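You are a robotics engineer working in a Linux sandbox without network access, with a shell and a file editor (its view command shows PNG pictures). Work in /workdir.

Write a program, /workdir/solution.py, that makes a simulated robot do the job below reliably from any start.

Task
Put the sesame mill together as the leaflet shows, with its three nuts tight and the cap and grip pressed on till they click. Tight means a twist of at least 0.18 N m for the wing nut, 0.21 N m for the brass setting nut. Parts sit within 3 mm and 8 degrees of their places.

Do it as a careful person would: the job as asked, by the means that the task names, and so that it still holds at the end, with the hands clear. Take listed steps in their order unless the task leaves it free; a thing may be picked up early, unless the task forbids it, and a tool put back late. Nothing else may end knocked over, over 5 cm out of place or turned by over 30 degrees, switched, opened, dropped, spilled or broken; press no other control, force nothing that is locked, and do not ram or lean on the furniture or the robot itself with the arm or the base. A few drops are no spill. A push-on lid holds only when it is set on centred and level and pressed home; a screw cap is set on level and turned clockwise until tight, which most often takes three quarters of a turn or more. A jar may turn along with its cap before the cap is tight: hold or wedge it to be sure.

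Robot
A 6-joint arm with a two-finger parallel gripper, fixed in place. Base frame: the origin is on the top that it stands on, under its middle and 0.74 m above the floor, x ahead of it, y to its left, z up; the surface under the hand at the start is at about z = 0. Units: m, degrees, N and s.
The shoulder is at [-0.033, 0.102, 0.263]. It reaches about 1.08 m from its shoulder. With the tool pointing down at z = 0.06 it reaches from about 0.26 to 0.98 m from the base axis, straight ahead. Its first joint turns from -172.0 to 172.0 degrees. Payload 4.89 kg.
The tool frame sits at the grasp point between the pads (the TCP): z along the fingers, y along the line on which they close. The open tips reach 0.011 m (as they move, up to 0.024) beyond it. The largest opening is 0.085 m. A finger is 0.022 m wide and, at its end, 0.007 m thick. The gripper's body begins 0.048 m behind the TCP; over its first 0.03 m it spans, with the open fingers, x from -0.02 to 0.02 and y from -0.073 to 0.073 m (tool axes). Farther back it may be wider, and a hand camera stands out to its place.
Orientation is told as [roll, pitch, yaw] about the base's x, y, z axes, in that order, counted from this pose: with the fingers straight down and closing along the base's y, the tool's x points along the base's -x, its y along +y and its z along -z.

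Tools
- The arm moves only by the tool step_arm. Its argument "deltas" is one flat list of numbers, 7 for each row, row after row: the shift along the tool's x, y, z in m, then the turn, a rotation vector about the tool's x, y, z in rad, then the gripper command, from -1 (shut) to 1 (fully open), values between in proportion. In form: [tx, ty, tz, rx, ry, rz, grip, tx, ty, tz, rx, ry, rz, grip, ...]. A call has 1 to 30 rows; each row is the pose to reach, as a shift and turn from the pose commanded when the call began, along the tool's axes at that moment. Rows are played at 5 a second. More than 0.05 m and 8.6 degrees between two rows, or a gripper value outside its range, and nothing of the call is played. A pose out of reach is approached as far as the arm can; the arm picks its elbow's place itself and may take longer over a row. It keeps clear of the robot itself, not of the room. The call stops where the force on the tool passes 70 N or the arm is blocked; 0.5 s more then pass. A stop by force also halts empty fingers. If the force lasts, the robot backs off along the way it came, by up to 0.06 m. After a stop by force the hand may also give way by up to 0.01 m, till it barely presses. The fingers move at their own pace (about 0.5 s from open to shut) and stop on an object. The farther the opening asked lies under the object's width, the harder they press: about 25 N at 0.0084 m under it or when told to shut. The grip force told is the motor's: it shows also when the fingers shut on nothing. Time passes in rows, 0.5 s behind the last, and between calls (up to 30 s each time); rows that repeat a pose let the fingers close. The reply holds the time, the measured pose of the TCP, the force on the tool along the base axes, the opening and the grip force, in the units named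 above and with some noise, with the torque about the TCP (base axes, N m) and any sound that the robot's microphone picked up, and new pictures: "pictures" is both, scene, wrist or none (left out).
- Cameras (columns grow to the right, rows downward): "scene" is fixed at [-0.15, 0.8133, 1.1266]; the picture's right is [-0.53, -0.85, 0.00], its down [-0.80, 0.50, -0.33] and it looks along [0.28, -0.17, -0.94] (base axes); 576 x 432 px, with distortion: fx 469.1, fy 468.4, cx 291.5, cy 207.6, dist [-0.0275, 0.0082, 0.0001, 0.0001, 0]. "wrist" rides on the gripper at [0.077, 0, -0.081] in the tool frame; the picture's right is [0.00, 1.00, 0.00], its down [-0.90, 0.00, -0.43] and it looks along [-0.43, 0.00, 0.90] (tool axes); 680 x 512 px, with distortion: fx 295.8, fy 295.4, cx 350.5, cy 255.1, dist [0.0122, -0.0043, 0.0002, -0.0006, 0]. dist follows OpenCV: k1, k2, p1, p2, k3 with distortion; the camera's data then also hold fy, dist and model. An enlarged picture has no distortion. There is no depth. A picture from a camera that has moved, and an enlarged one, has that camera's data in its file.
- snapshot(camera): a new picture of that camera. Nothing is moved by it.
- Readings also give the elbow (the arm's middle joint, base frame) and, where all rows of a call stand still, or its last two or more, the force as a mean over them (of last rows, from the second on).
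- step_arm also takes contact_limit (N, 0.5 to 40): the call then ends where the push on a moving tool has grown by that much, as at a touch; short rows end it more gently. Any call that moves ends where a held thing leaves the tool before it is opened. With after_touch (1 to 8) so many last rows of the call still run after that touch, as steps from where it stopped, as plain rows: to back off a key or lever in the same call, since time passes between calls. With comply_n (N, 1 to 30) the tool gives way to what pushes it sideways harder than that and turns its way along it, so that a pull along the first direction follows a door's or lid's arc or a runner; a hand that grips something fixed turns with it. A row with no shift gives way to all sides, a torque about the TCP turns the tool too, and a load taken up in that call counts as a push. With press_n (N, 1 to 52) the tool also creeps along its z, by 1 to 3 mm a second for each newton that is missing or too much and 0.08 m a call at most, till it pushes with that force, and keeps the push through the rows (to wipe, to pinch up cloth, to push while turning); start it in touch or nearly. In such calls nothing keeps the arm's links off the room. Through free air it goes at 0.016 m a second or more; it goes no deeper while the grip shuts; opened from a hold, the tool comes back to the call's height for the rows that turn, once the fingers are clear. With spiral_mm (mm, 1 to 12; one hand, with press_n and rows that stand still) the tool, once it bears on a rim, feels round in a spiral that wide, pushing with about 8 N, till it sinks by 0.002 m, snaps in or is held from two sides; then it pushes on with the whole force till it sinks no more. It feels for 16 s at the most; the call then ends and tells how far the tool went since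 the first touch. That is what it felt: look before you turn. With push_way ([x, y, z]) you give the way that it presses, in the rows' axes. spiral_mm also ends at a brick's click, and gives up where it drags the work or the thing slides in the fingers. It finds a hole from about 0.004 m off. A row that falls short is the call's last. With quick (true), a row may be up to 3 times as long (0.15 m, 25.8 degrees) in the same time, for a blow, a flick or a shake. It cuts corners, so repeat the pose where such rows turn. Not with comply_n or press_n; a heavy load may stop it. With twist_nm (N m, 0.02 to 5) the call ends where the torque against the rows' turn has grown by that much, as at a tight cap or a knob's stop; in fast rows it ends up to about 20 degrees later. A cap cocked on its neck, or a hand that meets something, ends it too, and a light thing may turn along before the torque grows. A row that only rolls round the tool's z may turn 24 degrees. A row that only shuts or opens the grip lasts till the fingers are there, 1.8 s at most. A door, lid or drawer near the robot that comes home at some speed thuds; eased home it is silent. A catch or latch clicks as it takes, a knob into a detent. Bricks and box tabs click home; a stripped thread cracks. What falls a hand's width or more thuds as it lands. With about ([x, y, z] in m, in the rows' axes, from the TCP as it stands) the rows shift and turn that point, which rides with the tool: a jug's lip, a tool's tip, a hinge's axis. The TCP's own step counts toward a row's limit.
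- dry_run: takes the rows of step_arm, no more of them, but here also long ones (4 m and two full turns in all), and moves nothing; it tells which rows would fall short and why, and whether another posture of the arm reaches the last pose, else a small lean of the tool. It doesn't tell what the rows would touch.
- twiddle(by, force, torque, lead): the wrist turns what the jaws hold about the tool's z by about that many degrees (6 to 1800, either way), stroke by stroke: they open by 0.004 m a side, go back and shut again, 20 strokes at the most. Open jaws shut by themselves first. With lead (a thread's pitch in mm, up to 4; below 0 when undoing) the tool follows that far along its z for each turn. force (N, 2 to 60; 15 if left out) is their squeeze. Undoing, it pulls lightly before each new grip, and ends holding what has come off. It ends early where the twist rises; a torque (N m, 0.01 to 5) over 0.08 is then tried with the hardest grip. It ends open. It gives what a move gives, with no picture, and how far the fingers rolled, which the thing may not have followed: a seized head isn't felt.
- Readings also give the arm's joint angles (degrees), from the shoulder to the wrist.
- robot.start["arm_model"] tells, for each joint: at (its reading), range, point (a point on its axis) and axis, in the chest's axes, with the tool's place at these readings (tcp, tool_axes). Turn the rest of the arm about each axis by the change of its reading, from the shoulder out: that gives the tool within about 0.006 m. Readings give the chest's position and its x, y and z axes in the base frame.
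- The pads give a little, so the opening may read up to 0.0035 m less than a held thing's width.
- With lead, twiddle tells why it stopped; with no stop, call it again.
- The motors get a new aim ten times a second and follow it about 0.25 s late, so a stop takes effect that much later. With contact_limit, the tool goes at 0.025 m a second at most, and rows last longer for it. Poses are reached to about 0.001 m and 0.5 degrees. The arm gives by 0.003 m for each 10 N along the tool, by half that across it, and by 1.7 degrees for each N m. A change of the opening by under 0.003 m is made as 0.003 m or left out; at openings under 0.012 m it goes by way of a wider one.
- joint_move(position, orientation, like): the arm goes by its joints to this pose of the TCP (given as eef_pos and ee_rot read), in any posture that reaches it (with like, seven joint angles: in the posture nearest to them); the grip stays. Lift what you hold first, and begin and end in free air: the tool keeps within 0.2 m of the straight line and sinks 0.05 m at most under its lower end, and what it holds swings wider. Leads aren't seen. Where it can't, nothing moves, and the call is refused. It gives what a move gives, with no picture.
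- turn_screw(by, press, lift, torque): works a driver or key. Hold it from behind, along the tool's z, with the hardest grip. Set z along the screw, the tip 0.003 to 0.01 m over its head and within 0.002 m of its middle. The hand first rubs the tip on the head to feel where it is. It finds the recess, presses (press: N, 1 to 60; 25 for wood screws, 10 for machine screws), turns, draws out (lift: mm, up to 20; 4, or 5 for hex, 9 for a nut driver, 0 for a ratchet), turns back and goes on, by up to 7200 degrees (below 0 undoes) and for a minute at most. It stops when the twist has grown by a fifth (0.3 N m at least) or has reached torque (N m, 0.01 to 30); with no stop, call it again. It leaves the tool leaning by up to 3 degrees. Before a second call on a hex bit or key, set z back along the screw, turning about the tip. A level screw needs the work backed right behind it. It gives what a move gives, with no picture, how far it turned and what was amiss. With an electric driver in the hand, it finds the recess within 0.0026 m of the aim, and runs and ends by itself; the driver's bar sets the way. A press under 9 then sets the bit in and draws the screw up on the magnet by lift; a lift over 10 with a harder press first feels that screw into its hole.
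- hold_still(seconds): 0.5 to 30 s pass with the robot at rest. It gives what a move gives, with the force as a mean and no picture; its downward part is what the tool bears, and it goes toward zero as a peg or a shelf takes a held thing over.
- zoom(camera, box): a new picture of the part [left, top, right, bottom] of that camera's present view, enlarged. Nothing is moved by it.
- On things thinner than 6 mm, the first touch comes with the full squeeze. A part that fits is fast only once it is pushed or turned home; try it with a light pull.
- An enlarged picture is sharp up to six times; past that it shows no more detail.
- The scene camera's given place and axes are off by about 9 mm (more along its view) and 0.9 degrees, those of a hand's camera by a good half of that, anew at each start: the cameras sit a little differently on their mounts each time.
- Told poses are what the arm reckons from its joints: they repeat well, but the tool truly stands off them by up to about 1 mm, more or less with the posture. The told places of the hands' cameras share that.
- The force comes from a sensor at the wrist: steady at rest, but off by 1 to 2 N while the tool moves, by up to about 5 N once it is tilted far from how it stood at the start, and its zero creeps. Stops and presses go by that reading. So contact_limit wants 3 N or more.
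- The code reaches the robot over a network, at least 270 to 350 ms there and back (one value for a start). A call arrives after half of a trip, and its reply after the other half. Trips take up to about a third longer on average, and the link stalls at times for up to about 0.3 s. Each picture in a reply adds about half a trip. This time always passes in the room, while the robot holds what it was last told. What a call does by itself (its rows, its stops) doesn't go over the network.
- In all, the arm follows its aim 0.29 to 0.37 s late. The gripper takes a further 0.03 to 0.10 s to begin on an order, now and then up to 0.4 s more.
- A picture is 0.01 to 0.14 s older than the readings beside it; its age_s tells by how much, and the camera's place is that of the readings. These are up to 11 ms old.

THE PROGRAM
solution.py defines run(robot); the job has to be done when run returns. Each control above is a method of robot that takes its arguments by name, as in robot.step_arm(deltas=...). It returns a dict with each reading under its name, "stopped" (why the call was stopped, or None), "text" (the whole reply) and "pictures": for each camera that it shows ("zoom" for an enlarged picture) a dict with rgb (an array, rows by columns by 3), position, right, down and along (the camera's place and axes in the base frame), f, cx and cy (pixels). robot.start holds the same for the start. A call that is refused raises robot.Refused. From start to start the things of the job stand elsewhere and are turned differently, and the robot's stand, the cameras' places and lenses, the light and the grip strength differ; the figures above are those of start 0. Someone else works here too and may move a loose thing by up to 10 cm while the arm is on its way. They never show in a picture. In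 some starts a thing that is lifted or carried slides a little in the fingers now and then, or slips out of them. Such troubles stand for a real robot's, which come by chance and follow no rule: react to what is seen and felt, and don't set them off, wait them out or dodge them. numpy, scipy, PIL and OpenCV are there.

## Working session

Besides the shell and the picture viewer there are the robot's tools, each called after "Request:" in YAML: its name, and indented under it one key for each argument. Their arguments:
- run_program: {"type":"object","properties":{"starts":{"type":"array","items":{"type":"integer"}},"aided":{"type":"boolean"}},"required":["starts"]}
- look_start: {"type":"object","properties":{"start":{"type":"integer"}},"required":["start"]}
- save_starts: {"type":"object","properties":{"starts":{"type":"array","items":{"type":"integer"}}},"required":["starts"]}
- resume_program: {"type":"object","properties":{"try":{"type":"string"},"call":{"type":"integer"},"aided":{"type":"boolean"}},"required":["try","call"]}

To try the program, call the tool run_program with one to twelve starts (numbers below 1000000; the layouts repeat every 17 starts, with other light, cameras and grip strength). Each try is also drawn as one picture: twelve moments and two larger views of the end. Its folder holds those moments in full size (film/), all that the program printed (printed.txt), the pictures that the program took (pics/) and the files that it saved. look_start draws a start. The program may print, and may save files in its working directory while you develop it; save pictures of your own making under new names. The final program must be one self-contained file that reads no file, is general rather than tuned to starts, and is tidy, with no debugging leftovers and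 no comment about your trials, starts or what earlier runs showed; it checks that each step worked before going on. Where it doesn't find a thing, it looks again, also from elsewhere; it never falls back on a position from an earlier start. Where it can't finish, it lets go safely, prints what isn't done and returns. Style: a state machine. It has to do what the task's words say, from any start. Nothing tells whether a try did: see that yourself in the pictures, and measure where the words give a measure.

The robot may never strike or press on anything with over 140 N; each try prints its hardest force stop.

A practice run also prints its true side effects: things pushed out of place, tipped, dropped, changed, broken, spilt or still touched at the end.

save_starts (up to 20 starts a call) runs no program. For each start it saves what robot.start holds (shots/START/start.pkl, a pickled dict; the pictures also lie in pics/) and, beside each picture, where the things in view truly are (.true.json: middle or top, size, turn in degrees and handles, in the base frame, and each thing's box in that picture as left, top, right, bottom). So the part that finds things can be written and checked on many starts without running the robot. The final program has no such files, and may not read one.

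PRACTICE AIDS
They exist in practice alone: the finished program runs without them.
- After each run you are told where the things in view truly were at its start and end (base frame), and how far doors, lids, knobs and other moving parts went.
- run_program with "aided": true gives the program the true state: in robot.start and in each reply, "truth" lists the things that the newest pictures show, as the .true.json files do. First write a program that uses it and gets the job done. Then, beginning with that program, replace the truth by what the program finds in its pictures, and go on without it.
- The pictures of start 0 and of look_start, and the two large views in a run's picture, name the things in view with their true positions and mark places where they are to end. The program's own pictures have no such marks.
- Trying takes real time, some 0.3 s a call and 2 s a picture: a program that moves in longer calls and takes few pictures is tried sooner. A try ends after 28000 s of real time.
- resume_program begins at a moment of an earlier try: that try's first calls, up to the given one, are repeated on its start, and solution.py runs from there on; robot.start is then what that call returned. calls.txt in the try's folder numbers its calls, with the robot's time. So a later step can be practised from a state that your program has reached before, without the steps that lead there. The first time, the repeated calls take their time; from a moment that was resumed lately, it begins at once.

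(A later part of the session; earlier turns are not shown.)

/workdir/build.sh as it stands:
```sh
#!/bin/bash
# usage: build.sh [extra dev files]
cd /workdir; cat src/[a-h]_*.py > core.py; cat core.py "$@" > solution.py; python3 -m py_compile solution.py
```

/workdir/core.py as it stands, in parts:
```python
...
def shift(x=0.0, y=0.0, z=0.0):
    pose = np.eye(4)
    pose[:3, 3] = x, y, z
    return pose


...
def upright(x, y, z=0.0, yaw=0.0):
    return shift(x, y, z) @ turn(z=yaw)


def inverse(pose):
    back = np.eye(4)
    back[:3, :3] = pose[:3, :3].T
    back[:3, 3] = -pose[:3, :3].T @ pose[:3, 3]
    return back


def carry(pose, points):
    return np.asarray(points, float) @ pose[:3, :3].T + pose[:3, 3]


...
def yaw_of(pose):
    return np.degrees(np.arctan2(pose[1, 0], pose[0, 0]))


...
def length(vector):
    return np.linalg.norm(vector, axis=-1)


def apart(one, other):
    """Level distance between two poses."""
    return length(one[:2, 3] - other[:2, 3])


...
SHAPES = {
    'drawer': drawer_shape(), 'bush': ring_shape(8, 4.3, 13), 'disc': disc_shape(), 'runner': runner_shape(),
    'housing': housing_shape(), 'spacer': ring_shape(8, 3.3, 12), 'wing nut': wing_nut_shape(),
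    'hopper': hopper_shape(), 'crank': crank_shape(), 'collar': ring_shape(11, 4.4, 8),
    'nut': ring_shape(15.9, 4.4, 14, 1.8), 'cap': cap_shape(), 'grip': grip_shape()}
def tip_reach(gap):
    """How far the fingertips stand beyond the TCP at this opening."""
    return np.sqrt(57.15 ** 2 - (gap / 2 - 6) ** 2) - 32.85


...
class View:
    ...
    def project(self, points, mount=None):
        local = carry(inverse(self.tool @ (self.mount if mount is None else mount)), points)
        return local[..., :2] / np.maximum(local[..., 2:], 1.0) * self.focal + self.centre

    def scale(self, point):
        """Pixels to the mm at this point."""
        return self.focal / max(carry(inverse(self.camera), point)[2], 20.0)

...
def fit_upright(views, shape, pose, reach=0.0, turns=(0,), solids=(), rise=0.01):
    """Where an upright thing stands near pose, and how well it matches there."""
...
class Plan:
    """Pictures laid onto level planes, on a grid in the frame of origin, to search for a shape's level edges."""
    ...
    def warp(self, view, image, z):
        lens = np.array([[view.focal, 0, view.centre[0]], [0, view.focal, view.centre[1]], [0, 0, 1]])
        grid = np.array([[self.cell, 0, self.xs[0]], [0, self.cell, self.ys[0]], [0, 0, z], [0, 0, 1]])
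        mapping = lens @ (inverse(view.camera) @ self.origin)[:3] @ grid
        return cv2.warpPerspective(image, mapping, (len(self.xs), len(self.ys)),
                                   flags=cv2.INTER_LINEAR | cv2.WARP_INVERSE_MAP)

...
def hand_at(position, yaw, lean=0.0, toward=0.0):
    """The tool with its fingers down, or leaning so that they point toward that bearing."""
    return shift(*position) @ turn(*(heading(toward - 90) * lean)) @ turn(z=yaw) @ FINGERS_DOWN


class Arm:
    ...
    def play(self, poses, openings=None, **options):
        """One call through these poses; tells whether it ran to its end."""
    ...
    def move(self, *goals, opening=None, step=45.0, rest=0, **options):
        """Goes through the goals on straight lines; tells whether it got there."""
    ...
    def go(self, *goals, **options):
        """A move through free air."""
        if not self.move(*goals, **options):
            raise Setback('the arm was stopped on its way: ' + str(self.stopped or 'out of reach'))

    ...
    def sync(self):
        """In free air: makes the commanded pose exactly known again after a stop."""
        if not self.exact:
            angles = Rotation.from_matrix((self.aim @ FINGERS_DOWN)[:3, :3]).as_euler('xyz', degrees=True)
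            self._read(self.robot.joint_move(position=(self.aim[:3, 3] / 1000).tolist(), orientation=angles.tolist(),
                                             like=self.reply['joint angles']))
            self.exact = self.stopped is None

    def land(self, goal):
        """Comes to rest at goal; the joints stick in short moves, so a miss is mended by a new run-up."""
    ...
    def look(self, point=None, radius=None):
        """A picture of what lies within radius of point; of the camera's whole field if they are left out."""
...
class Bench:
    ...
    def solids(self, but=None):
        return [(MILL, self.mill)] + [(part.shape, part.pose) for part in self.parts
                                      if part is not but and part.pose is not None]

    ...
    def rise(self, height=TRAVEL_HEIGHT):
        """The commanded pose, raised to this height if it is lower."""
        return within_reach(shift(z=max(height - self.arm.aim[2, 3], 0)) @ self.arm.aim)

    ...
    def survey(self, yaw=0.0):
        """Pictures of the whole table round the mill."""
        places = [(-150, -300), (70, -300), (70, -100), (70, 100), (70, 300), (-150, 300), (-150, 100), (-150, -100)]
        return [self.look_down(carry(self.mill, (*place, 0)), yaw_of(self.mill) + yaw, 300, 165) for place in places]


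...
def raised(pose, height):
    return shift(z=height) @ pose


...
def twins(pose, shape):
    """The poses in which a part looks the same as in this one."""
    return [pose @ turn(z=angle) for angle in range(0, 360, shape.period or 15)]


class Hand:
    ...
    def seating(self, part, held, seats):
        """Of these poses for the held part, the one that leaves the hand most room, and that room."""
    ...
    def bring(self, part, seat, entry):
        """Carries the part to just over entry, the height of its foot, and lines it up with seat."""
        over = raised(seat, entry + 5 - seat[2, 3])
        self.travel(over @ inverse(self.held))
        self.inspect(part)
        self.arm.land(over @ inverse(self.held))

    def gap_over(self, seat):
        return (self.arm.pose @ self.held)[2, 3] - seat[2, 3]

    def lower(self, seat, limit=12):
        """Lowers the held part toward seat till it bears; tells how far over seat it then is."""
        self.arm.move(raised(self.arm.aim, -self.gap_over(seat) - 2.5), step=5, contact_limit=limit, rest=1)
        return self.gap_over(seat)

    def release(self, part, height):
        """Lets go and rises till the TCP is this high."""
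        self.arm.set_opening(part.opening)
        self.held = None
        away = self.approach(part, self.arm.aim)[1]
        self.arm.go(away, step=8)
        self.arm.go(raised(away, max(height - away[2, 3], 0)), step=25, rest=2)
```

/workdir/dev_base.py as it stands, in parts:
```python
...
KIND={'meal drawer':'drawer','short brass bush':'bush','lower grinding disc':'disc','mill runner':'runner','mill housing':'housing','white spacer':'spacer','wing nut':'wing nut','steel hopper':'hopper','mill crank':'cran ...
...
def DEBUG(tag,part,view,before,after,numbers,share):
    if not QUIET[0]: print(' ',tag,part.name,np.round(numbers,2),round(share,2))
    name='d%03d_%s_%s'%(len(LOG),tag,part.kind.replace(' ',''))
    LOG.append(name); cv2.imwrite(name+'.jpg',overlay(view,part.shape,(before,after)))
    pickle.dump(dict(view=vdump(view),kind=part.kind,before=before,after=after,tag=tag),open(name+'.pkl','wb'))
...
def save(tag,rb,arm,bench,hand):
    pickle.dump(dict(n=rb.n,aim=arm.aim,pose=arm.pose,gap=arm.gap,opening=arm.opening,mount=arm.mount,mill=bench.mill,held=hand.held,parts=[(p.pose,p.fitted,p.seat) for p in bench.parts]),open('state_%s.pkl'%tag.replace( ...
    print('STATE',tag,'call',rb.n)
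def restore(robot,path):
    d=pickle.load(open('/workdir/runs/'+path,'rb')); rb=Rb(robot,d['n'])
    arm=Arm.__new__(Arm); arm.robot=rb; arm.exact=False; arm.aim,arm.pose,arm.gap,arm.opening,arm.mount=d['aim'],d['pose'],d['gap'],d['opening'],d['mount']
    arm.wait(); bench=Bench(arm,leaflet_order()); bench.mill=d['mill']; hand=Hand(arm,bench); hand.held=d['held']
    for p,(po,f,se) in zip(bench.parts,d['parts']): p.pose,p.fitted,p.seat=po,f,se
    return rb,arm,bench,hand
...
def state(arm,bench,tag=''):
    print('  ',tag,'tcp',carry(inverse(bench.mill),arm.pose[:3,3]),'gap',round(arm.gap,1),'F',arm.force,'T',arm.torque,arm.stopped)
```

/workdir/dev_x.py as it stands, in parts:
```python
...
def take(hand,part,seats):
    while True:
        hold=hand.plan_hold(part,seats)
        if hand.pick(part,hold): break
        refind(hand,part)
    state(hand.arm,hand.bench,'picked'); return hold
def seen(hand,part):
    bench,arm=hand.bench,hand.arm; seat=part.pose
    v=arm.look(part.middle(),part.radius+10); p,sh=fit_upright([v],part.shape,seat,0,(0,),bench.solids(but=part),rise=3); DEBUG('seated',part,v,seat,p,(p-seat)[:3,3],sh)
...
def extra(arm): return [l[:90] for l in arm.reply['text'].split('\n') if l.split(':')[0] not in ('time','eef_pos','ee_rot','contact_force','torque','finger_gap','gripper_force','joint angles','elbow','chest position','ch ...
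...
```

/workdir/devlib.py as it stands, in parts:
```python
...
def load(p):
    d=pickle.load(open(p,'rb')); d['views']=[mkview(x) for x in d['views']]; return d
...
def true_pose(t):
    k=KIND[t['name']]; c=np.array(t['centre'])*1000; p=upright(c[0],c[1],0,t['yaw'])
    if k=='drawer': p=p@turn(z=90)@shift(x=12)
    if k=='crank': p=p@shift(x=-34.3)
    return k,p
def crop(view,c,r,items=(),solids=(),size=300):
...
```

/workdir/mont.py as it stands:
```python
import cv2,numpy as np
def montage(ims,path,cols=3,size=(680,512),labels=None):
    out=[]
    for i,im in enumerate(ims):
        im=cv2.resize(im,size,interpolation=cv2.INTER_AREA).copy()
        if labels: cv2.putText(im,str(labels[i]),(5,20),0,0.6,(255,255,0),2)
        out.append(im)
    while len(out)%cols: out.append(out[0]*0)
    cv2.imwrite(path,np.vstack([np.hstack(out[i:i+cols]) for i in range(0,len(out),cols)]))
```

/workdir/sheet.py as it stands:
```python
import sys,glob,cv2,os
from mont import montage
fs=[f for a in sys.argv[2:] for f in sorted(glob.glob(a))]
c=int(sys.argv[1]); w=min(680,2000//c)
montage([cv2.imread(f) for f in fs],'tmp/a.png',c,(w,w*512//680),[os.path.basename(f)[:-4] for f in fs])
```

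View /workdir/start0/pics/000_scene.png

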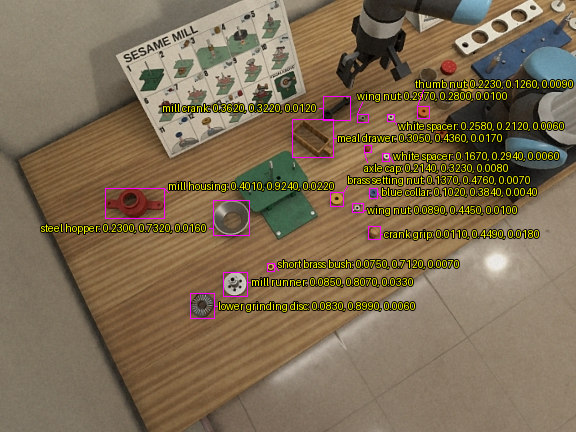

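```bash
cd /workdir; ls runs runs/020_start4 | head -120; cat runs/020_start4/printed.txt | tail -40; python3 - <<'E'
import json,glob
f=glob.glob('shots/4/pics/*scene.true.json') or glob.glob('shots/4/**/*.true.json',recursive=True)
d=json.load(open(f[0]))
for t in (d if isinstance(d,list) else d['things'] if 'things' in d else d.values()): print(t)
E
```

```text
runs:
002_start2
003_start5
004_start5
005_start5
006_start5
008_start22
009_start10
009_start12
009_start5
009_start8
010_start5
011_start5
012_start12
012_start4
012_start5
013_start4
014_start4
015_start4
016_start4
017_start5
018_start5
019_start4
020_start4

runs/020_start4:
calls.txt
d000_confirm_wingnut.jpg
d000_confirm_wingnut.pkl
d001_inspect_wingnut.jpg
d001_inspect_wingnut.pkl
d002_seated_wingnut.jpg
d002_seated_wingnut.pkl
d003_confirm_wingnut.jpg
d003_confirm_wingnut.pkl
d004_inspect_wingnut.jpg
d004_inspect_wingnut.pkl
d005_seated_wingnut.jpg
d005_seated_wingnut.pkl
d006_confirm_hopper.jpg
d006_confirm_hopper.pkl
d007_inspect_hopper.jpg
d007_inspect_hopper.pkl
d008_seated_hopper.jpg
d008_seated_hopper.pkl
d009_confirm_crank.jpg
d009_confirm_crank.pkl
d010_inspect_crank.jpg
d010_inspect_crank.pkl
d011_seated_crank.jpg
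d011_seated_crank.pkl
d012_confirm_collar.jpg
d012_confirm_collar.pkl
d013_inspect_collar.jpg
d013_inspect_collar.pkl
d014_seated_collar.jpg
d014_seated_collar.pkl
d015_confirm_nut.jpg
d015_confirm_nut.pkl
d016_inspect_nut.jpg
d016_inspect_nut.pkl
d017_seated_nut.jpg
d017_seated_nut.pkl
film
film.png
pics
printed.txt
replies.txt
solution.py
state_blue_collar.pkl
state_brass_setting_nut.pkl
state_crank.pkl
state_first_wing_nut.pkl
state_hopper.pkl
state_second_wing_nut.pkl
10 turned 180 foot 74.4 gap 13.2 0.01 0.01 [ 1.2 -5.5 -0.1] 0.05 []
11 turned 173 foot 74.0 gap 13.2 0.01 0.0 [ 0.9 -1.4 -0.6] -0.08 ['stopped in row 16: the torque grew by th']
-19:0.12 -16:0.12 -13:0.14 -10:0.17 -8:0.19 -4:0.19 -1:0.17 2:0.15 5:0.12 8:0.09 11:0.10 14:0.06 17:0.05 20:0.02 23:-0.01 26:-0.05 29:-0.01 32:0.23 34:0.23 37:0.27 40:0.29 43:0.34 [] 13.700000000000001 [ 3.1 -4.2 -0.2]
  seated second wing nut [ 0.66  0.22 -1.05] 0.63
[([0.016, 0.035], -89.0), ([0.095, 0.114], -121.0), ([0.074, 0.093], -138.0)]
STATE second wing nut call 401
  confirm hopper [-0.15  0.26  0.01] 0.77
   picked tcp [-21.82 143.73  53.1 ] gap 3.1 F [ 0.3 -1.9 -2.7] T [ 0.22 -0.13  0.22] None
  inspect hopper [-0.09  0.42  0.06  0.01  0.  ] 0.69
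  lowered, left 1.4 room 11.3 None
  seated hopper [-1.09  0.09  1.27] 0.85
STATE hopper call 416
  confirm crank [-0.27  0.79  0.  ] 0.8
   picked tcp [ 135.48 -226.86   41.9 ] gap 14.0 F [-0.2 -1.1 -1.7] T [ 0.18 -0.03  0.01] None
  inspect crank [-0.44 -0.18  0.22 -0.13  0.41] 0.75
  lowered, left 12.0 room 6.0 stopped in row 11: the force o
  seated crank [ 0.32  0.8  -1.7 ] 0.43
STATE crank call 431
  confirm blue collar [-0.18  0.66  0.  ] 0.82
   picked tcp [  21.55 -280.81   41.2 ] gap 21.3 F [-0.1 -0.7 -0.8] T [ 0.11 -0.01 -0.01] None
  inspect blue collar [ 0.28 -0.   -0.    0.42 -0.  ] 0.8
  lowered, left -0.1 room 5.2 None
  seated blue collar [-0.2  -0.59  2.94] 0.84
STATE blue collar call 449
  confirm brass setting nut [-0.41  0.21  0.  ] 0.65
   picked tcp [-179.7   -20.28   41.9 ] gap 31.9 F [ 0.1 -0.8 -1.7] T [ 0.13  0.01 -0.01] None
  inspect brass setting nut [ 0.11  0.1   0.04 -0.07  0.  ] 0.62
left 1.5460992311332973 15.579472135714958 ['stopped in row 7: the force on the tool changed by as much as was asked; the commanded pos']
0 turned 300 foot 148.5 gap 31.9 0.01 -0.0 [ 0.4 -1.3  1.8] 0.04 []
1 turned 300 foot 147.5 gap 31.9 0.0 0.0 [ 0.2 -0.8 -0.8] 0.02 []
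2 turned 300 foot 146.4 gap 31.9 -0.0 0.02 [ 0.2 -0.7 -0.9] 0.03 []
3 turned 300 foot 145.4 gap 31.9 0.01 0.01 [ 0.5 -0.6 -1.4] 0.03 []
4 turned 300 foot 144.3 gap 31.9 -0.0 -0.0 [ 0.5 -0.7 -1.2] -0.01 []
5 turned 300 foot 143.3 gap 31.9 0.01 0.01 [ 0.3 -1.3 -1.3] 0.02 []
6 turned 300 foot 142.3 gap 31.9 0.01 0.01 [ 0.1 -0.5 -0.5] 0.02 []
7 turned 22 foot 142.2 gap 31.9 0.01 0.01 [-1.  -1.2 -1. ] -0.06 ['stopped in row 4: the torque grew by the']
-149:0.09 -146:0.14 -143:0.17 -140:0.25 -138:0.25 -135:0.30 -132:0.38 [] 31.099999999999998 [-0.2 -1.6 -0.9]
  seated brass setting nut [ 0.86 -0.11  2.33] 0.85
[([0.122, 0.146], -91.0), ([0.142, 0.156], -61.0)]
STATE brass setting nut call 507
{'name': 'meal drawer', 'centre': [0.322, 0.489, 0.017], 'size': [0.052, 0.12, 0.034], 'yaw': -108.0, 'tilt': 0, 'foot_top_z': [0.0, 0.034], 'box': [346, 221, 402, 251]}
{'name': 'short brass bush', 'centre': [0.067, 0.678, 0.007], 'size': [0.016, 0.016, 0.013], 'yaw': -90.0, 'tilt': 0, 'foot_top_z': [0.0, 0.013], 'box': [223, 237, 231, 245]}
{'name': 'lower grinding disc', 'centre': [0.101, 0.906, 0.006], 'size': [0.056, 0.05, 0.012], 'yaw': -76.0, 'tilt': 0, 'foot_top_z': [0.0, 0.012], 'box': [183, 194, 205, 208]}
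{'name': 'mill runner', 'centre': [0.138, 0.795, 0.033], 'size': [0.056, 0.056, 0.067], 'yaw': -73.0, 'tilt': 0, 'foot_top_z': [0.0, 0.067], 'box': [217, 188, 240, 219]}
{'name': 'mill housing', 'centre': [0.219, 0.954, 0.022], 'size': [0.15, 0.07, 0.044], 'yaw': -71.0, 'tilt': 0, 'foot_top_z': [0.0, 0.044], 'box': [203, 167, 247, 192]}
{'name': 'white spacer', 'centre': [0.079, 0.22, 0.006], 'size': [0.016, 0.016, 0.012], 'yaw': -56.0, 'tilt': 0, 'foot_top_z': [0.0, 0.012], 'box': [383, 359, 395, 373]}
{'name': 'white spacer', 'centre': [0.394, 0.284, 0.006], 'size': [0.016, 0.016, 0.012], 'yaw': -96.0, 'tilt': 0, 'foot_top_z': [0.0, 0.012], 'box': [468, 268, 477, 277]}
{'name': 'steel hopper', 'centre': [0.277, 0.722, 0.016], 'size': [0.09, 0.09, 0.032], 'yaw': -88.0, 'tilt': 0, 'foot_top_z': [0.0, 0.032], 'box': [273, 191, 307, 213]}
{'name': 'mill crank', 'centre': [0.386, 0.37, 0.012], 'size': [0.097, 0.028, 0.024], 'yaw': -93.0, 'tilt': 0, 'foot_top_z': [0.0, 0.024], 'box': [414, 242, 454, 269]}
{'name': 'blue collar', 'centre': [0.272, 0.319, 0.004], 'size': [0.022, 0.022, 0.008], 'yaw': -128.0, 'tilt': 0, 'foot_top_z': [0.0, 0.008], 'box': [412, 282, 424, 293]}
{'name': 'wing nut', 'centre': [0.331, 0.397, 0.01], 'size': [0.034, 0.014, 0.019], 'yaw': -118.0, 'tilt': 0, 'foot_top_z': [0.0, 0.019], 'box': [403, 249, 412, 262]}
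{'name': 'wing nut', 'centre': [0.318, 0.335, 0.01], 'size': [0.034, 0.014, 0.019], 'yaw': -89.0, 'tilt': 0, 'foot_top_z': [0.0, 0.019], 'box': [420, 265, 435, 279]}
{'name': 'crank grip', 'centre': [0.212, 0.425, 0.018], 'size': [0.027, 0.027, 0.036], 'yaw': -98.0, 'tilt': 0, 'foot_top_z': [0.0, 0.036], 'box': [350, 257, 364, 277]}
{'name': 'brass setting nut', 'centre': [0.071, 0.58, 0.007], 'size': [0.032, 0.032, 0.014], 'yaw': -77.0, 'tilt': 0, 'foot_top_z': [0.0, 0.014], 'box': [244, 253, 260, 266]}
{'name': 'axle cap', 'centre': [0.256, 0.384, 0.008], 'size': [0.016, 0.016, 0.016], 'yaw': -77.0, 'tilt': 0, 'foot_top_z': [0.0, 0.016], 'box': [382, 268, 391, 278]}
```

```bash
cd /workdir; cat > dev_y.py <<'E'
def run(robot):
    rb,arm,bench,hand=restore(robot,'020_start4/state_brass_setting_nut.pkl'); M=bench.mill
    crank=bench.parts[10]; crank.pose=M@upright(0,0,122,-90)
    # look at the crank pin from above and obliquely
    for k,(pos,lean,tow) in enumerate([((-60,-72,215),0,0),((-90,-50,200),40,0)]):
        st=hand_at(carry(M,pos),yaw_of(M)+180*(k==0)*0,lean,yaw_of(M)+tow)
        arm.go(bench.rise(),st,opening=85,rest=3)
        v=arm.look(carry(M,(0,-40,135)),60)
        p,sh=fit_upright([v],crank.shape,crank.pose,3,(-3,0,3),bench.solids(but=crank)); DEBUG('seated',crank,v,crank.pose,p,np.r_[(p-crank.pose)[:3,3],yaw_of(inverse(M)@p)],sh)
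        if k==0: pin=carry(p,(72,0,0))
    print('pin',carry(inverse(M),pin))
    for part in bench.parts[13:]:
        if part.kind=='grip': part.seat=shift(*carry(inverse(M),pin)[:2],134); part.entry=146
        seats=lambda hold: twins(M@part.seat,part.shape)
        hold=take(hand,part,seats)
        seat,room=hand.seating(part,hand.held,seats(hold)); hand.bring(part,seat,part.entry)
        left=hand.lower(seat,8); print('  lowered, left %.1f room %.1f'%(left,room),extra(arm)); state(arm,bench)
        save('low '+part.name,rb,arm,bench,hand)
        for i in range(14):
            arm.play([raised(arm.aim,-1.5)]*2); print('    left %.1f'%hand.gap_over(seat),arm.force,arm.gap,extra(arm))
            if arm.force[2]>22: break
        hand.release(part,230); part.pose=seat; part.fitted=True; seen(hand,part)
        save(part.name,rb,arm,bench,hand)
        print([(t['name'],t['foot_top_z'],t['centre']) for t in rb.truth.values() if KIND.get(t['name'])==part.kind])
E
./build.sh dev_base.py dev_x.py dev_y.py; ls pics start0/pics; ls tmp | head -80
```

```text
pics:

start0/pics:
000_scene.json
000_scene.png
000_wrist.json
000_wrist.png
a.png
b.png
c.png
cal5.pkl
d.png
e.png
l0.png
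l1.png
l2.png
l3.png
layouts.pkl
ma.png
mb.png
mc.png
```

Request:
resume_program:
  try: "020_start4"
  call: 507
  aided: true

```text
start 4: the program ran to its end; ended at 1308 s after 61 calls; force stops 0; side effects: none; picture: runs/021_start4/film.png
truly, at the start (base frame, m): meal drawer middle [0.322, 0.489, 0.017], turned -108.0 degrees; short brass bush middle [0.067, 0.678, 0.007], turned -90.0 degrees; lower grinding disc middle [0.101, 0.906, 0.006], turned -76.0 degrees; mill runner middle [0.138, 0.795, 0.033], turned -73.0 degrees; mill housing middle [0.219, 0.954, 0.022], turned -71.0 degrees; white spacer middle [0.079, 0.22, 0.006], turned -56.0 degrees; white spacer middle [0.394, 0.284, 0.006], turned -96.0 degrees; steel hopper middle [0.277, 0.722, 0.016], turned -88.0 degrees; mill crank middle [0.386, 0.37, 0.012], turned -93.0 degrees; blue collar middle [0.272, 0.319, 0.004], turned -128.0 degrees; wing nut middle [0.331, 0.397, 0.01], turned -118.0 degrees; wing nut middle [0.318, 0.335, 0.01], turned -89.0 degrees; crank grip middle [0.212, 0.425, 0.018], turned -98.0 degrees; brass setting nut middle [0.071, 0.58, 0.007], turned -77.0 degrees; axle cap middle [0.256, 0.384, 0.008], turned -77.0 degrees
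truly, at the end (base frame, m): meal drawer middle [0.239, 0.6, 0.025], turned -90.0 degrees; mill runner middle [0.25, 0.6, 0.1], turned -90.0 degrees; mill housing middle [0.25, 0.6, 0.076], turned 90.0 degrees; white spacer middle [0.25, 0.536, 0.068], turned 180.0 degrees; white spacer middle [0.25, 0.663, 0.068], turned 120.0 degrees; steel hopper middle [0.25, 0.6, 0.102], turned -90.0 degrees; mill crank middle [0.251, 0.565, 0.134], turned -90.0 degrees; blue collar middle [0.25, 0.6, 0.138], turned -77.0 degrees; wing nut middle [0.25, 0.536, 0.083], turned -143.0 degrees; wing nut middle [0.25, 0.664, 0.083], turned -138.0 degrees; crank grip middle [0.25, 0.528, 0.152], turned -90.0 degrees; brass setting nut middle [0.25, 0.6, 0.149], turned -61.0 degrees; axle cap middle [0.25, 0.6, 0.169], turned -15.0 degrees; mill leaflet middle [0.54, 0.638, 0.133], turned -95.0 degrees
 0.92 -72.37 122.  ]
  confirm axle cap [0.39 0.32 0.  ] 0.98
   picked tcp [   6.47 -215.53   41.6 ] gap 15.7 F [ 0.  -1.3 -0.9] T [ 0.2   0.   -0.01] None
  inspect axle cap [ 0.17  0.02 -0.04  0.21 -0.  ] 0.85
  lowered, left 3.0 room 4.4 ['stopped in row 5: the force on the tool changed by as much as was asked; the commanded pos']
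    tcp [ -0.03   0.36 187.  ] gap 15.7 F [ 0.2 -0.8  0. ] T [0.17 0.01 0.02] stopped in row 5: the force on the tool changed by as much as was asked; the commanded pose now lies on the row's line, as far along as the tool got
STATE low axle cap call 523
    left 2.9 [-0.2 -1.2  3.3] 15.7 []
    left 2.9 [-0.6 -2.2  6.1] 15.7 []
    left 2.9 [ 0.2 -0.7  7.7] 15.7 []
    left 2.8 [-0.3 -1.9 12. ] 15.7 []
    left 2.8 [-2.  -4.3 14.9] 15.7 []
    left 2.4 [-0.6 -3.  17.4] 15.7 []
    left 0.8 [-0.4 -2.9 18. ] 15.100000000000001 []
    left -1.8 [-0.3 -1.6 15.4] 15.100000000000001 []
    left -2.7 [-0.6 -2.8 17.9] 15.100000000000001 []
    left -3.6 [-0.5 -3.3 18.3] 15.100000000000001 []
    left -3.7 [-1.1 -4.  21.7] 15.100000000000001 []
    left -3.7 [-1.2 -4.7 24.4] 15.100000000000001 []
  seated axle cap [-0.76 -0.95  5.23] 0.55
STATE axle cap call 539
[('axle cap', [0.161, 0.177], [0.25, 0.6, 0.169])]
  confirm crank grip [-0.07 -0.22  0.  ] 0.79
   picked tcp [ -38.49 -175.49   53.6 ] gap 26.9 F [ 0.2 -0.6 -1.1] T [ 0.11  0.04 -0.01] None
  inspect crank grip [0.01 0.06 0.17 0.29 0.  ] 0.81
  lowered, left 10.4 room 16.2 ['stopped in row 4: the force on the tool changed by as much as was asked; the commanded pos']
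    tcp [  0.67 -72.54 182.1 ] gap 26.9 F [ 0.8 -1.  -1.2] T [0.16 0.13 0.  ] stopped in row 4: the force on the tool changed by as much as was asked; the commanded pose now lies on the row's line, as far along as the tool got
STATE low crank grip call 550
    left 10.1 [0.4 0.4 1.3] 26.9 []
    left 8.0 [ 0.  -0.1 -0.6] 26.9 []
    left 6.7 [-1.3  1.3  0.5] 26.9 []
    left 4.9 [1.1 1.8 0.2] 26.9 []
    left 3.1 [-1.3  1.8  0.5] 26.9 []
    left 1.9 [ 0.3  0.  -0.4] 26.9 []
    left 1.4 [-2.3  0.6  2.8] 26.9 []
    left 1.4 [-0.5 -1.4  6.2] 26.9 []
    left 1.3 [-3.4 -1.   9.1] 26.9 []
    left 1.1 [-2.  -2.8 11.5] 26.9 []
    left 0.6 [-2.8 -3.8 16.3] 26.9 []
    left -0.5 [-5.5 -3.6 16.7] 26.9 ['heard: snap']
    left -0.6 [-5.4 -4.  18.7] 26.9 []
    left -2.5 [-4.9 -3.4 19.5] 26.9 []
  seated crank grip [-1.12 -0.07  1.64] 0.77
STATE crank grip call 568
[('crank grip', [0.134, 0.17], [0.25, 0.528, 0.152])]
```

```bash
cd /workdir; cat > dev_y.py <<'E'
def run(robot):
    rb,arm,bench,hand=restore(robot,'021_start4/state_crank_grip.pkl'); M=bench.mill
    def side(tag):
        st=hand_at(carry(M,(-95,-30,200)),yaw_of(M),55,yaw_of(M))
        arm.go(bench.rise(260),st,opening=85,rest=3)
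        v=arm.look(carry(M,(0,-30,155)),60); cv2.imwrite(tag+'.jpg',v.rgb[...,::-1])
        print([(t['name'],t['foot_top_z'],t['centre']) for t in rb.truth.values() if KIND.get(t['name']) in('cap','grip')])
    side('a')
    for at,top in (((0,0),177),((0,-72),170)):
        tip=lambda z: hand_at(carry(M,(*at,z)),yaw_of(M))@shift(z=-tip_reach(0))
        arm.go(bench.rise(260),tip(top+30),opening=0,rest=2); arm.sync(); arm.land(tip(top+6))
        arm.move(tip(top-5),step=3,contact_limit=4); state(arm,bench,'touch'); 
        z=lambda: arm.pose[2,3]-tip_reach(0)
        print(z())
        for i in range(14):
            arm.play([raised(arm.aim,-1.5)]*2); print('    z %.1f'%z(),arm.force,arm.gap,extra(arm))
            if arm.force[2]>48: break
        arm.go(tip(top+6),step=8,rest=1); arm.sync()
        arm.move(tip(top-8),step=3,contact_limit=4); print('again',z())
        arm.go(tip(top+30),step=8,rest=1)
    side('b')
E
./build.sh dev_base.py dev_x.py dev_y.py
```

```text
(no output)
```

Request:
resume_program:
  try: "021_start4"
  call: 568
  aided: true

```text
start 4: the program ran to its end; ended at 1384 s after 49 calls; force stops 0; side effects: none; picture: runs/022_start4/film.png
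truly, at the start (base frame, m): meal drawer middle [0.322, 0.489, 0.017], turned -108.0 degrees; short brass bush middle [0.067, 0.678, 0.007], turned -90.0 degrees; lower grinding disc middle [0.101, 0.906, 0.006], turned -76.0 degrees; mill runner middle [0.138, 0.795, 0.033], turned -73.0 degrees; mill housing middle [0.219, 0.954, 0.022], turned -71.0 degrees; white spacer middle [0.079, 0.22, 0.006], turned -56.0 degrees; white spacer middle [0.394, 0.284, 0.006], turned -96.0 degrees; steel hopper middle [0.277, 0.722, 0.016], turned -88.0 degrees; mill crank middle [0.386, 0.37, 0.012], turned -93.0 degrees; blue collar middle [0.272, 0.319, 0.004], turned -128.0 degrees; wing nut middle [0.331, 0.397, 0.01], turned -118.0 degrees; wing nut middle [0.318, 0.335, 0.01], turned -89.0 degrees; crank grip middle [0.212, 0.425, 0.018], turned -98.0 degrees; brass setting nut middle [0.071, 0.58, 0.007], turned -77.0 degrees; axle cap middle [0.256, 0.384, 0.008], turned -77.0 degrees
truly, at the end (base frame, m): meal drawer middle [0.239, 0.6, 0.025], turned -90.0 degrees; mill runner middle [0.25, 0.599, 0.1], turned -89.0 degrees; mill housing middle [0.25, 0.6, 0.076], turned 90.0 degrees; white spacer middle [0.25, 0.536, 0.068], turned 180.0 degrees; white spacer middle [0.25, 0.663, 0.068], turned 120.0 degrees; steel hopper middle [0.25, 0.6, 0.102], turned -90.0 degrees; mill crank middle [0.25, 0.565, 0.134], turned -90.0 degrees; blue collar middle [0.25, 0.6, 0.138], turned -76.0 degrees; wing nut middle [0.25, 0.536, 0.083], turned -143.0 degrees; wing nut middle [0.25, 0.664, 0.083], turned -138.0 degrees; crank grip middle [0.251, 0.528, 0.152], turned -89.0 degrees; brass setting nut middle [0.25, 0.6, 0.149], turned -61.0 degrees; axle cap middle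 [0.25, 0.6, 0.168], turned -15.0 degrees; mill leaflet middle [0.54, 0.638, 0.133], turned -95.0 degrees
[('crank grip', [0.134, 0.17], [0.25, 0.528, 0.152]), ('axle cap', [0.161, 0.177], [0.25, 0.6, 0.169])]
   touch tcp [ -0.23   0.76 201.1 ] gap 0.0 F [ 0.3 -1.2  0.5] T [0.17 0.05 0.01] stopped in row 4: the force on the tool changed by as much as was asked; the commanded pose now lies on the row's line, as far along as the tool got
177.11583333944273
    z 177.0 [ 0.1 -1.5  2. ] 0.0 []
    z 176.9 [-0.2 -2.3  6.5] 0.0 []
    z 176.8 [ 0.5 -0.8  8.4] 0.0 []
    z 176.7 [-0.6 -3.  12.6] 0.0 []
    z 176.6 [-0.1 -2.3 14.8] 0.0 []
    z 176.4 [-0.3 -2.6 19.1] 0.0 []
    z 175.8 [-2.4 -5.  19.6] 0.0 ['heard: snap']
    z 175.7 [-2.9 -6.9 24.1] 0.0 []
    z 175.7 [-3.2 -7.8 26.6] 0.0 []
    z 175.7 [-3.5 -8.3 28.7] 0.0 []
    z 175.6 [-3.8 -9.2 33.3] 0.0 []
    z 175.6 [-4.1 -9.7 35.4] 0.0 []
    z 175.6 [ -4.6 -10.7  39.4] 0.0 []
    z 175.6 [ -4.9 -11.4  41.9] 0.0 []
again 175.91583333944274
   touch tcp [ -0.53 -71.94 193.9 ] gap 0.0 F [ 0.5 -0.7  0.5] T [0.12 0.06 0.02] stopped in row 4: the force on the tool changed by as much as was asked; the commanded pose now lies on the row's line, as far along as the tool got
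169.9158333394427
    z 169.9 [-0.1 -1.3  1.8] 0.0 []
    z 169.9 [-0.6 -2.4  7.1] 0.0 []
    z 169.9 [-0.9 -3.2  9.6] 0.0 []
    z 169.8 [-1.5 -3.6 13.7] 0.0 []
    z 169.8 [-1.7 -4.5 16.4] 0.0 []
    z 169.7 [-2.7 -5.7 21.1] 0.0 []
    z 169.7 [-3.2 -6.7 23.5] 0.0 []
    z 169.6 [-2.4 -5.5 27.6] 0.0 []
    z 169.6 [-4.1 -8.4 30.6] 0.0 []
    z 169.5 [-3.2 -7.6 35.2] 0.0 []
    z 169.5 [-5.1 -9.8 38.2] 0.0 []
    z 169.5 [-4.5 -9.3 41.9] 0.0 []
    z 169.5 [-4.8 -9.5 44.3] 0.0 []
    z 169.4 [ -4.8 -10.1  46.6] 0.0 []
again 170.11583333944273
[('crank grip', [0.134, 0.17], [0.251, 0.528, 0.152]), ('axle cap', [0.16, 0.176], [0.25, 0.6, 0.168])]
```

```bash
cd /workdir; cat > t5.py <<'E'
from devlib import *
import sys
rows=[]
for s in sys.argv[1:]:
    d=load('runs/%s/survey.pkl'%s); vs=d['views'][d['n']:]; row=[]
    seen=[]
    for t in sorted(d['truth'],key=lambda t:t['name']):
        if t['name'] not in KIND: continue
        k,p=true_pose(t)
        if any(k==a and apart(p,b)<120 and (k not in('spacer','wing nut') or apart(p,b)<5) for a,b in seen): continue
        seen.append((k,p)); c=carry(p,np.mean(SHAPES[k].bounds,0)); r=length(np.subtract(*SHAPES[k].bounds))/2+4
        v=min(vs,key=lambda v:length(v.project(c)-v.size/2))
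        row.append(crop(v,c,r,size=130))
    row+=[row[0]*0]*(15-len(row)); rows.append(np.hstack(row[:15]))
cv2.imwrite('tmp/a.png',np.vstack(rows))
E
python3 t5.py 012_start4 012_start5 012_start12; python3 - <<'E'
import sys; sys.path.insert(0,'/workdir')
from devlib import *
d=load('/workdir/runs/012_start12/survey.pkl'); vs=d['views'][d['n']:]
pl=Plan(vs,d['mill'],(-380,300),(-560,560),1.0)
tot=0;cnt=0
for v in vs:
    m=pl.warp(v,v.clear,0)>.99; tot=tot+pl.warp(v,v.rgb,0).astype(float)*m[...,None]; cnt=cnt+m
    print(v.scale(carry(d['mill'],(0,0,0))),v.size)
im=(tot/np.maximum(cnt,1)[...,None]).astype(np.uint8)
cv2.imwrite('/workdir/tmp/b.png',im[...,::-1].transpose(1,0,2)[::-1,::-1])
E
```

```text
1.340509307077636 [680 513]
1.7102601014607908 [680 513]
1.6955032573114577 [680 513]
1.6834254765125536 [680 513]
1.67083116763377 [680 513]
1.3189939929249495 [680 513]
1.3243472554373463 [680 513]
1.3299361002950787 [680 513]
```

View /workdir/tmp/a.png

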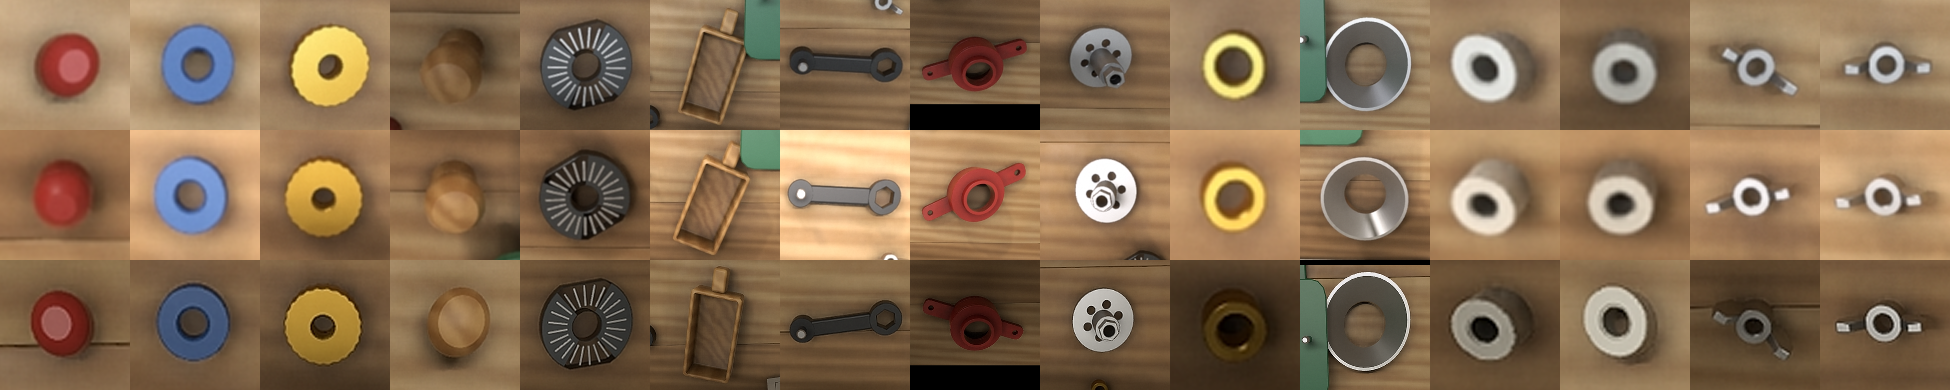

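View /workdir/tmp/b.png

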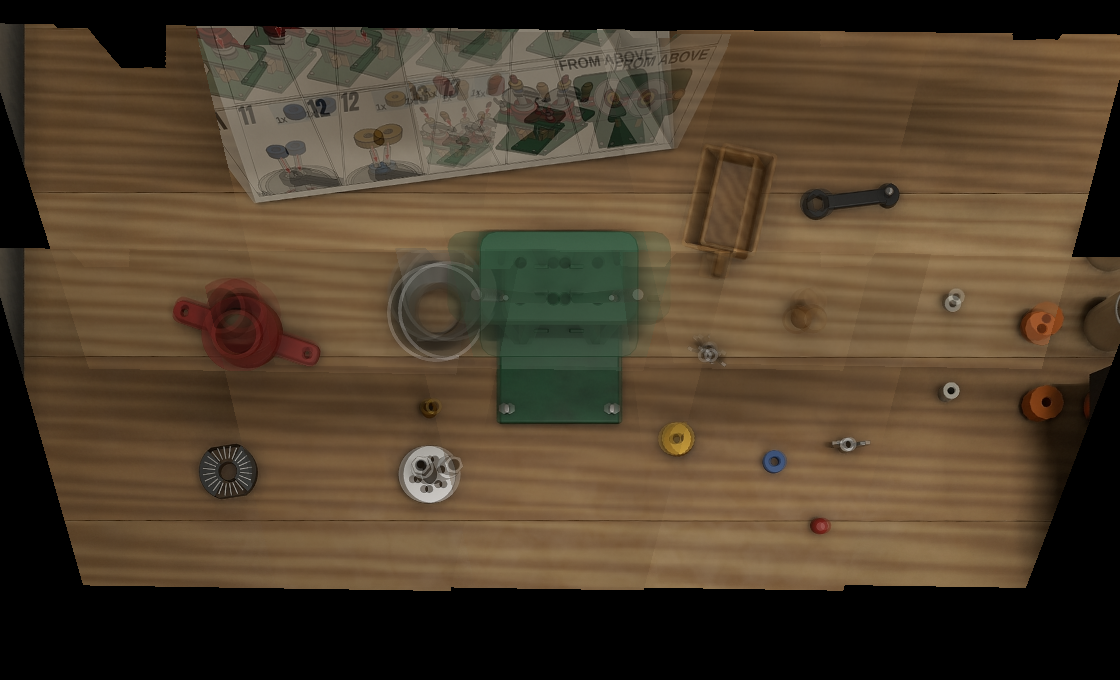

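```bash
cd /workdir; python3 - <<'E'
import json,glob,pickle
from devlib import *
allp=pickle.load(open('tmp/layouts.pkl','rb'))
names=set()
for s in range(17):
    M=allp[s][0]
    for f in sorted(glob.glob('shots/%d/pics/*scene.true.json'%s)):
        d=json.load(open(f))
        for t in d:
            if t['name'] not in KIND: names.add(t['name'])
            if 'leaflet' in t['name']:
                print(s,carry(inverse(M),np.array(t['centre'])*1000),t['size'],round(t['yaw']-yaw_of(M)),t['tilt'],t['foot_top_z'])
print(names)
for r in ('012_start12','012_start4','012_start5'):
    d=pickle.load(open('runs/%s/survey.pkl'%r,'rb'))
    for t in d['truth']:
        if t['name'] not in KIND: print(r,t['name'],carry(inverse(d['mill']),np.array(t['centre'])*1000),t['size'],t['yaw'],t['tilt'],t['foot_top_z'])
E
python3 sheet.py 3 'shots/12/pics/*scene.png' 'shots/8/pics/*scene.png' 'shots/3/pics/*scene.png' 'shots/6/pics/*scene.png' 'shots/11/pics/*scene.png' 'shots/15/pics/*scene.png'
```

```text
Traceback (most recent call last):
  File "<stdin>", line 10, in <module>
TypeError: string indices must be integers, not 'str'
```

View /workdir/tmp/a.png

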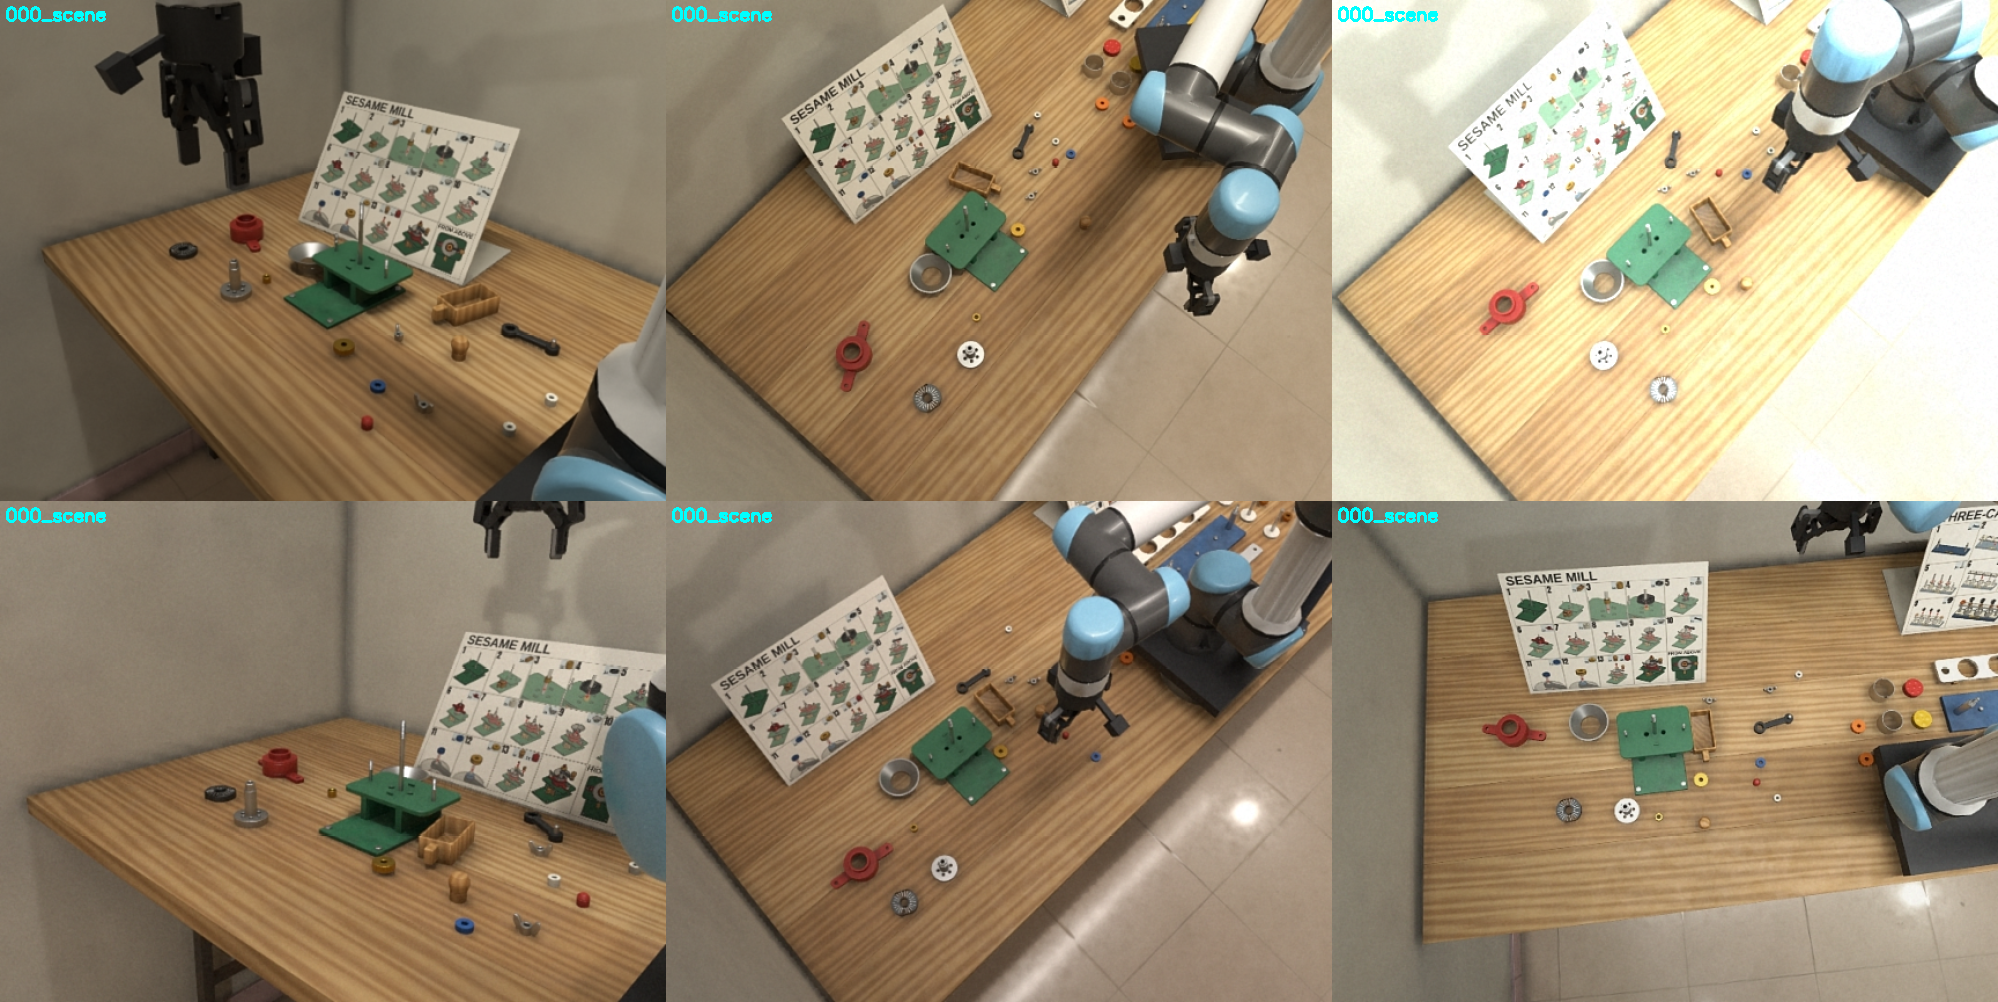

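```bash
cd /workdir; python3 - <<'E'
import json,glob,pickle
from devlib import *
allp=pickle.load(open('tmp/layouts.pkl','rb'))
names=set()
for s in range(17):
    M=allp[s][0]
    for f in sorted(glob.glob('shots/%d/pics/*scene.true.json'%s)):
        d=json.load(open(f)); d=next(v for v in d.values() if isinstance(v,list) and v and isinstance(v[0],dict))
        for t in d:
            if t['name'] not in KIND: names.add(t['name'])
            if 'leaflet' in t['name']:
                print(s,carry(inverse(M),np.array(t['centre'])*1000),t['size'],round(t['yaw']-yaw_of(M)),t['tilt'],t['foot_top_z'])
print(names)
for r in ('012_start12','012_start4','012_start5'):
    d=pickle.load(open('runs/%s/survey.pkl'%r,'rb'))
    for t in d['truth']:
        if t['name'] not in KIND: print(r,t['name'],carry(inverse(d['mill']),np.array(t['centre'])*1000),t['size'],t['yaw'],t['tilt'],t['foot_top_z'])
E
```

```text
5 [300. -22. 133.] [0.42, 0.193, 0.265] -91 0 [0.0, 0.265]
6 [297. -77. 133.] [0.42, 0.193, 0.265] -92 0 [0.0, 0.265]
10 [300.  41. 133.] [0.42, 0.193, 0.265] -88 0 [0.0, 0.265]
{'thumb nut', 'forming tube', 'mill leaflet'}
012_start12 mill leaflet [218.09 106.41 132.99] [0.42, 0.193, 0.265] -83.0 0 [0.0, 0.265]
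012_start12 thumb nut [-107.26 -473.39    8.99] [0.032, 0.032, 0.017] 180.0 0 [0.0, 0.017]
012_start12 thumb nut [ -27.26 -473.44    8.99] [0.032, 0.032, 0.017] 180.0 0 [0.0, 0.017]
012_start4 mill leaflet [289.51  38.13 133.01] [0.42, 0.193, 0.265] -95.0 0 [0.0, 0.265]
012_start4 thumb nut [-106.99 -474.26    9.01] [0.032, 0.032, 0.017] 180.0 0 [0.0, 0.017]
012_start4 thumb nut [ -26.99 -474.18    9.01] [0.032, 0.032, 0.017] 180.0 0 [0.0, 0.017]
012_start5 mill leaflet [299.51 -21.59 132.99] [0.42, 0.193, 0.265] -91.0 0 [0.0, 0.265]
012_start5 thumb nut [-107.68 -473.42    8.99] [0.032, 0.032, 0.017] 180.0 0 [0.0, 0.017]
012_start5 thumb nut [ -27.68 -473.46    8.99] [0.032, 0.032, 0.017] 180.0 0 [0.0, 0.017]
```

```bash
cd /workdir; python3 - <<'E'
import glob,cv2,numpy as np
from mont import montage
ss=list(range(34))+[42,59]
ims=[cv2.imread(glob.glob('shots/%d/pics/*wrist.png'%s)[0]) for s in ss]
montage(ims,'tmp/a.png',9,(220,166),[str(s) for s in ss])
E
```

```text
(no output)
```

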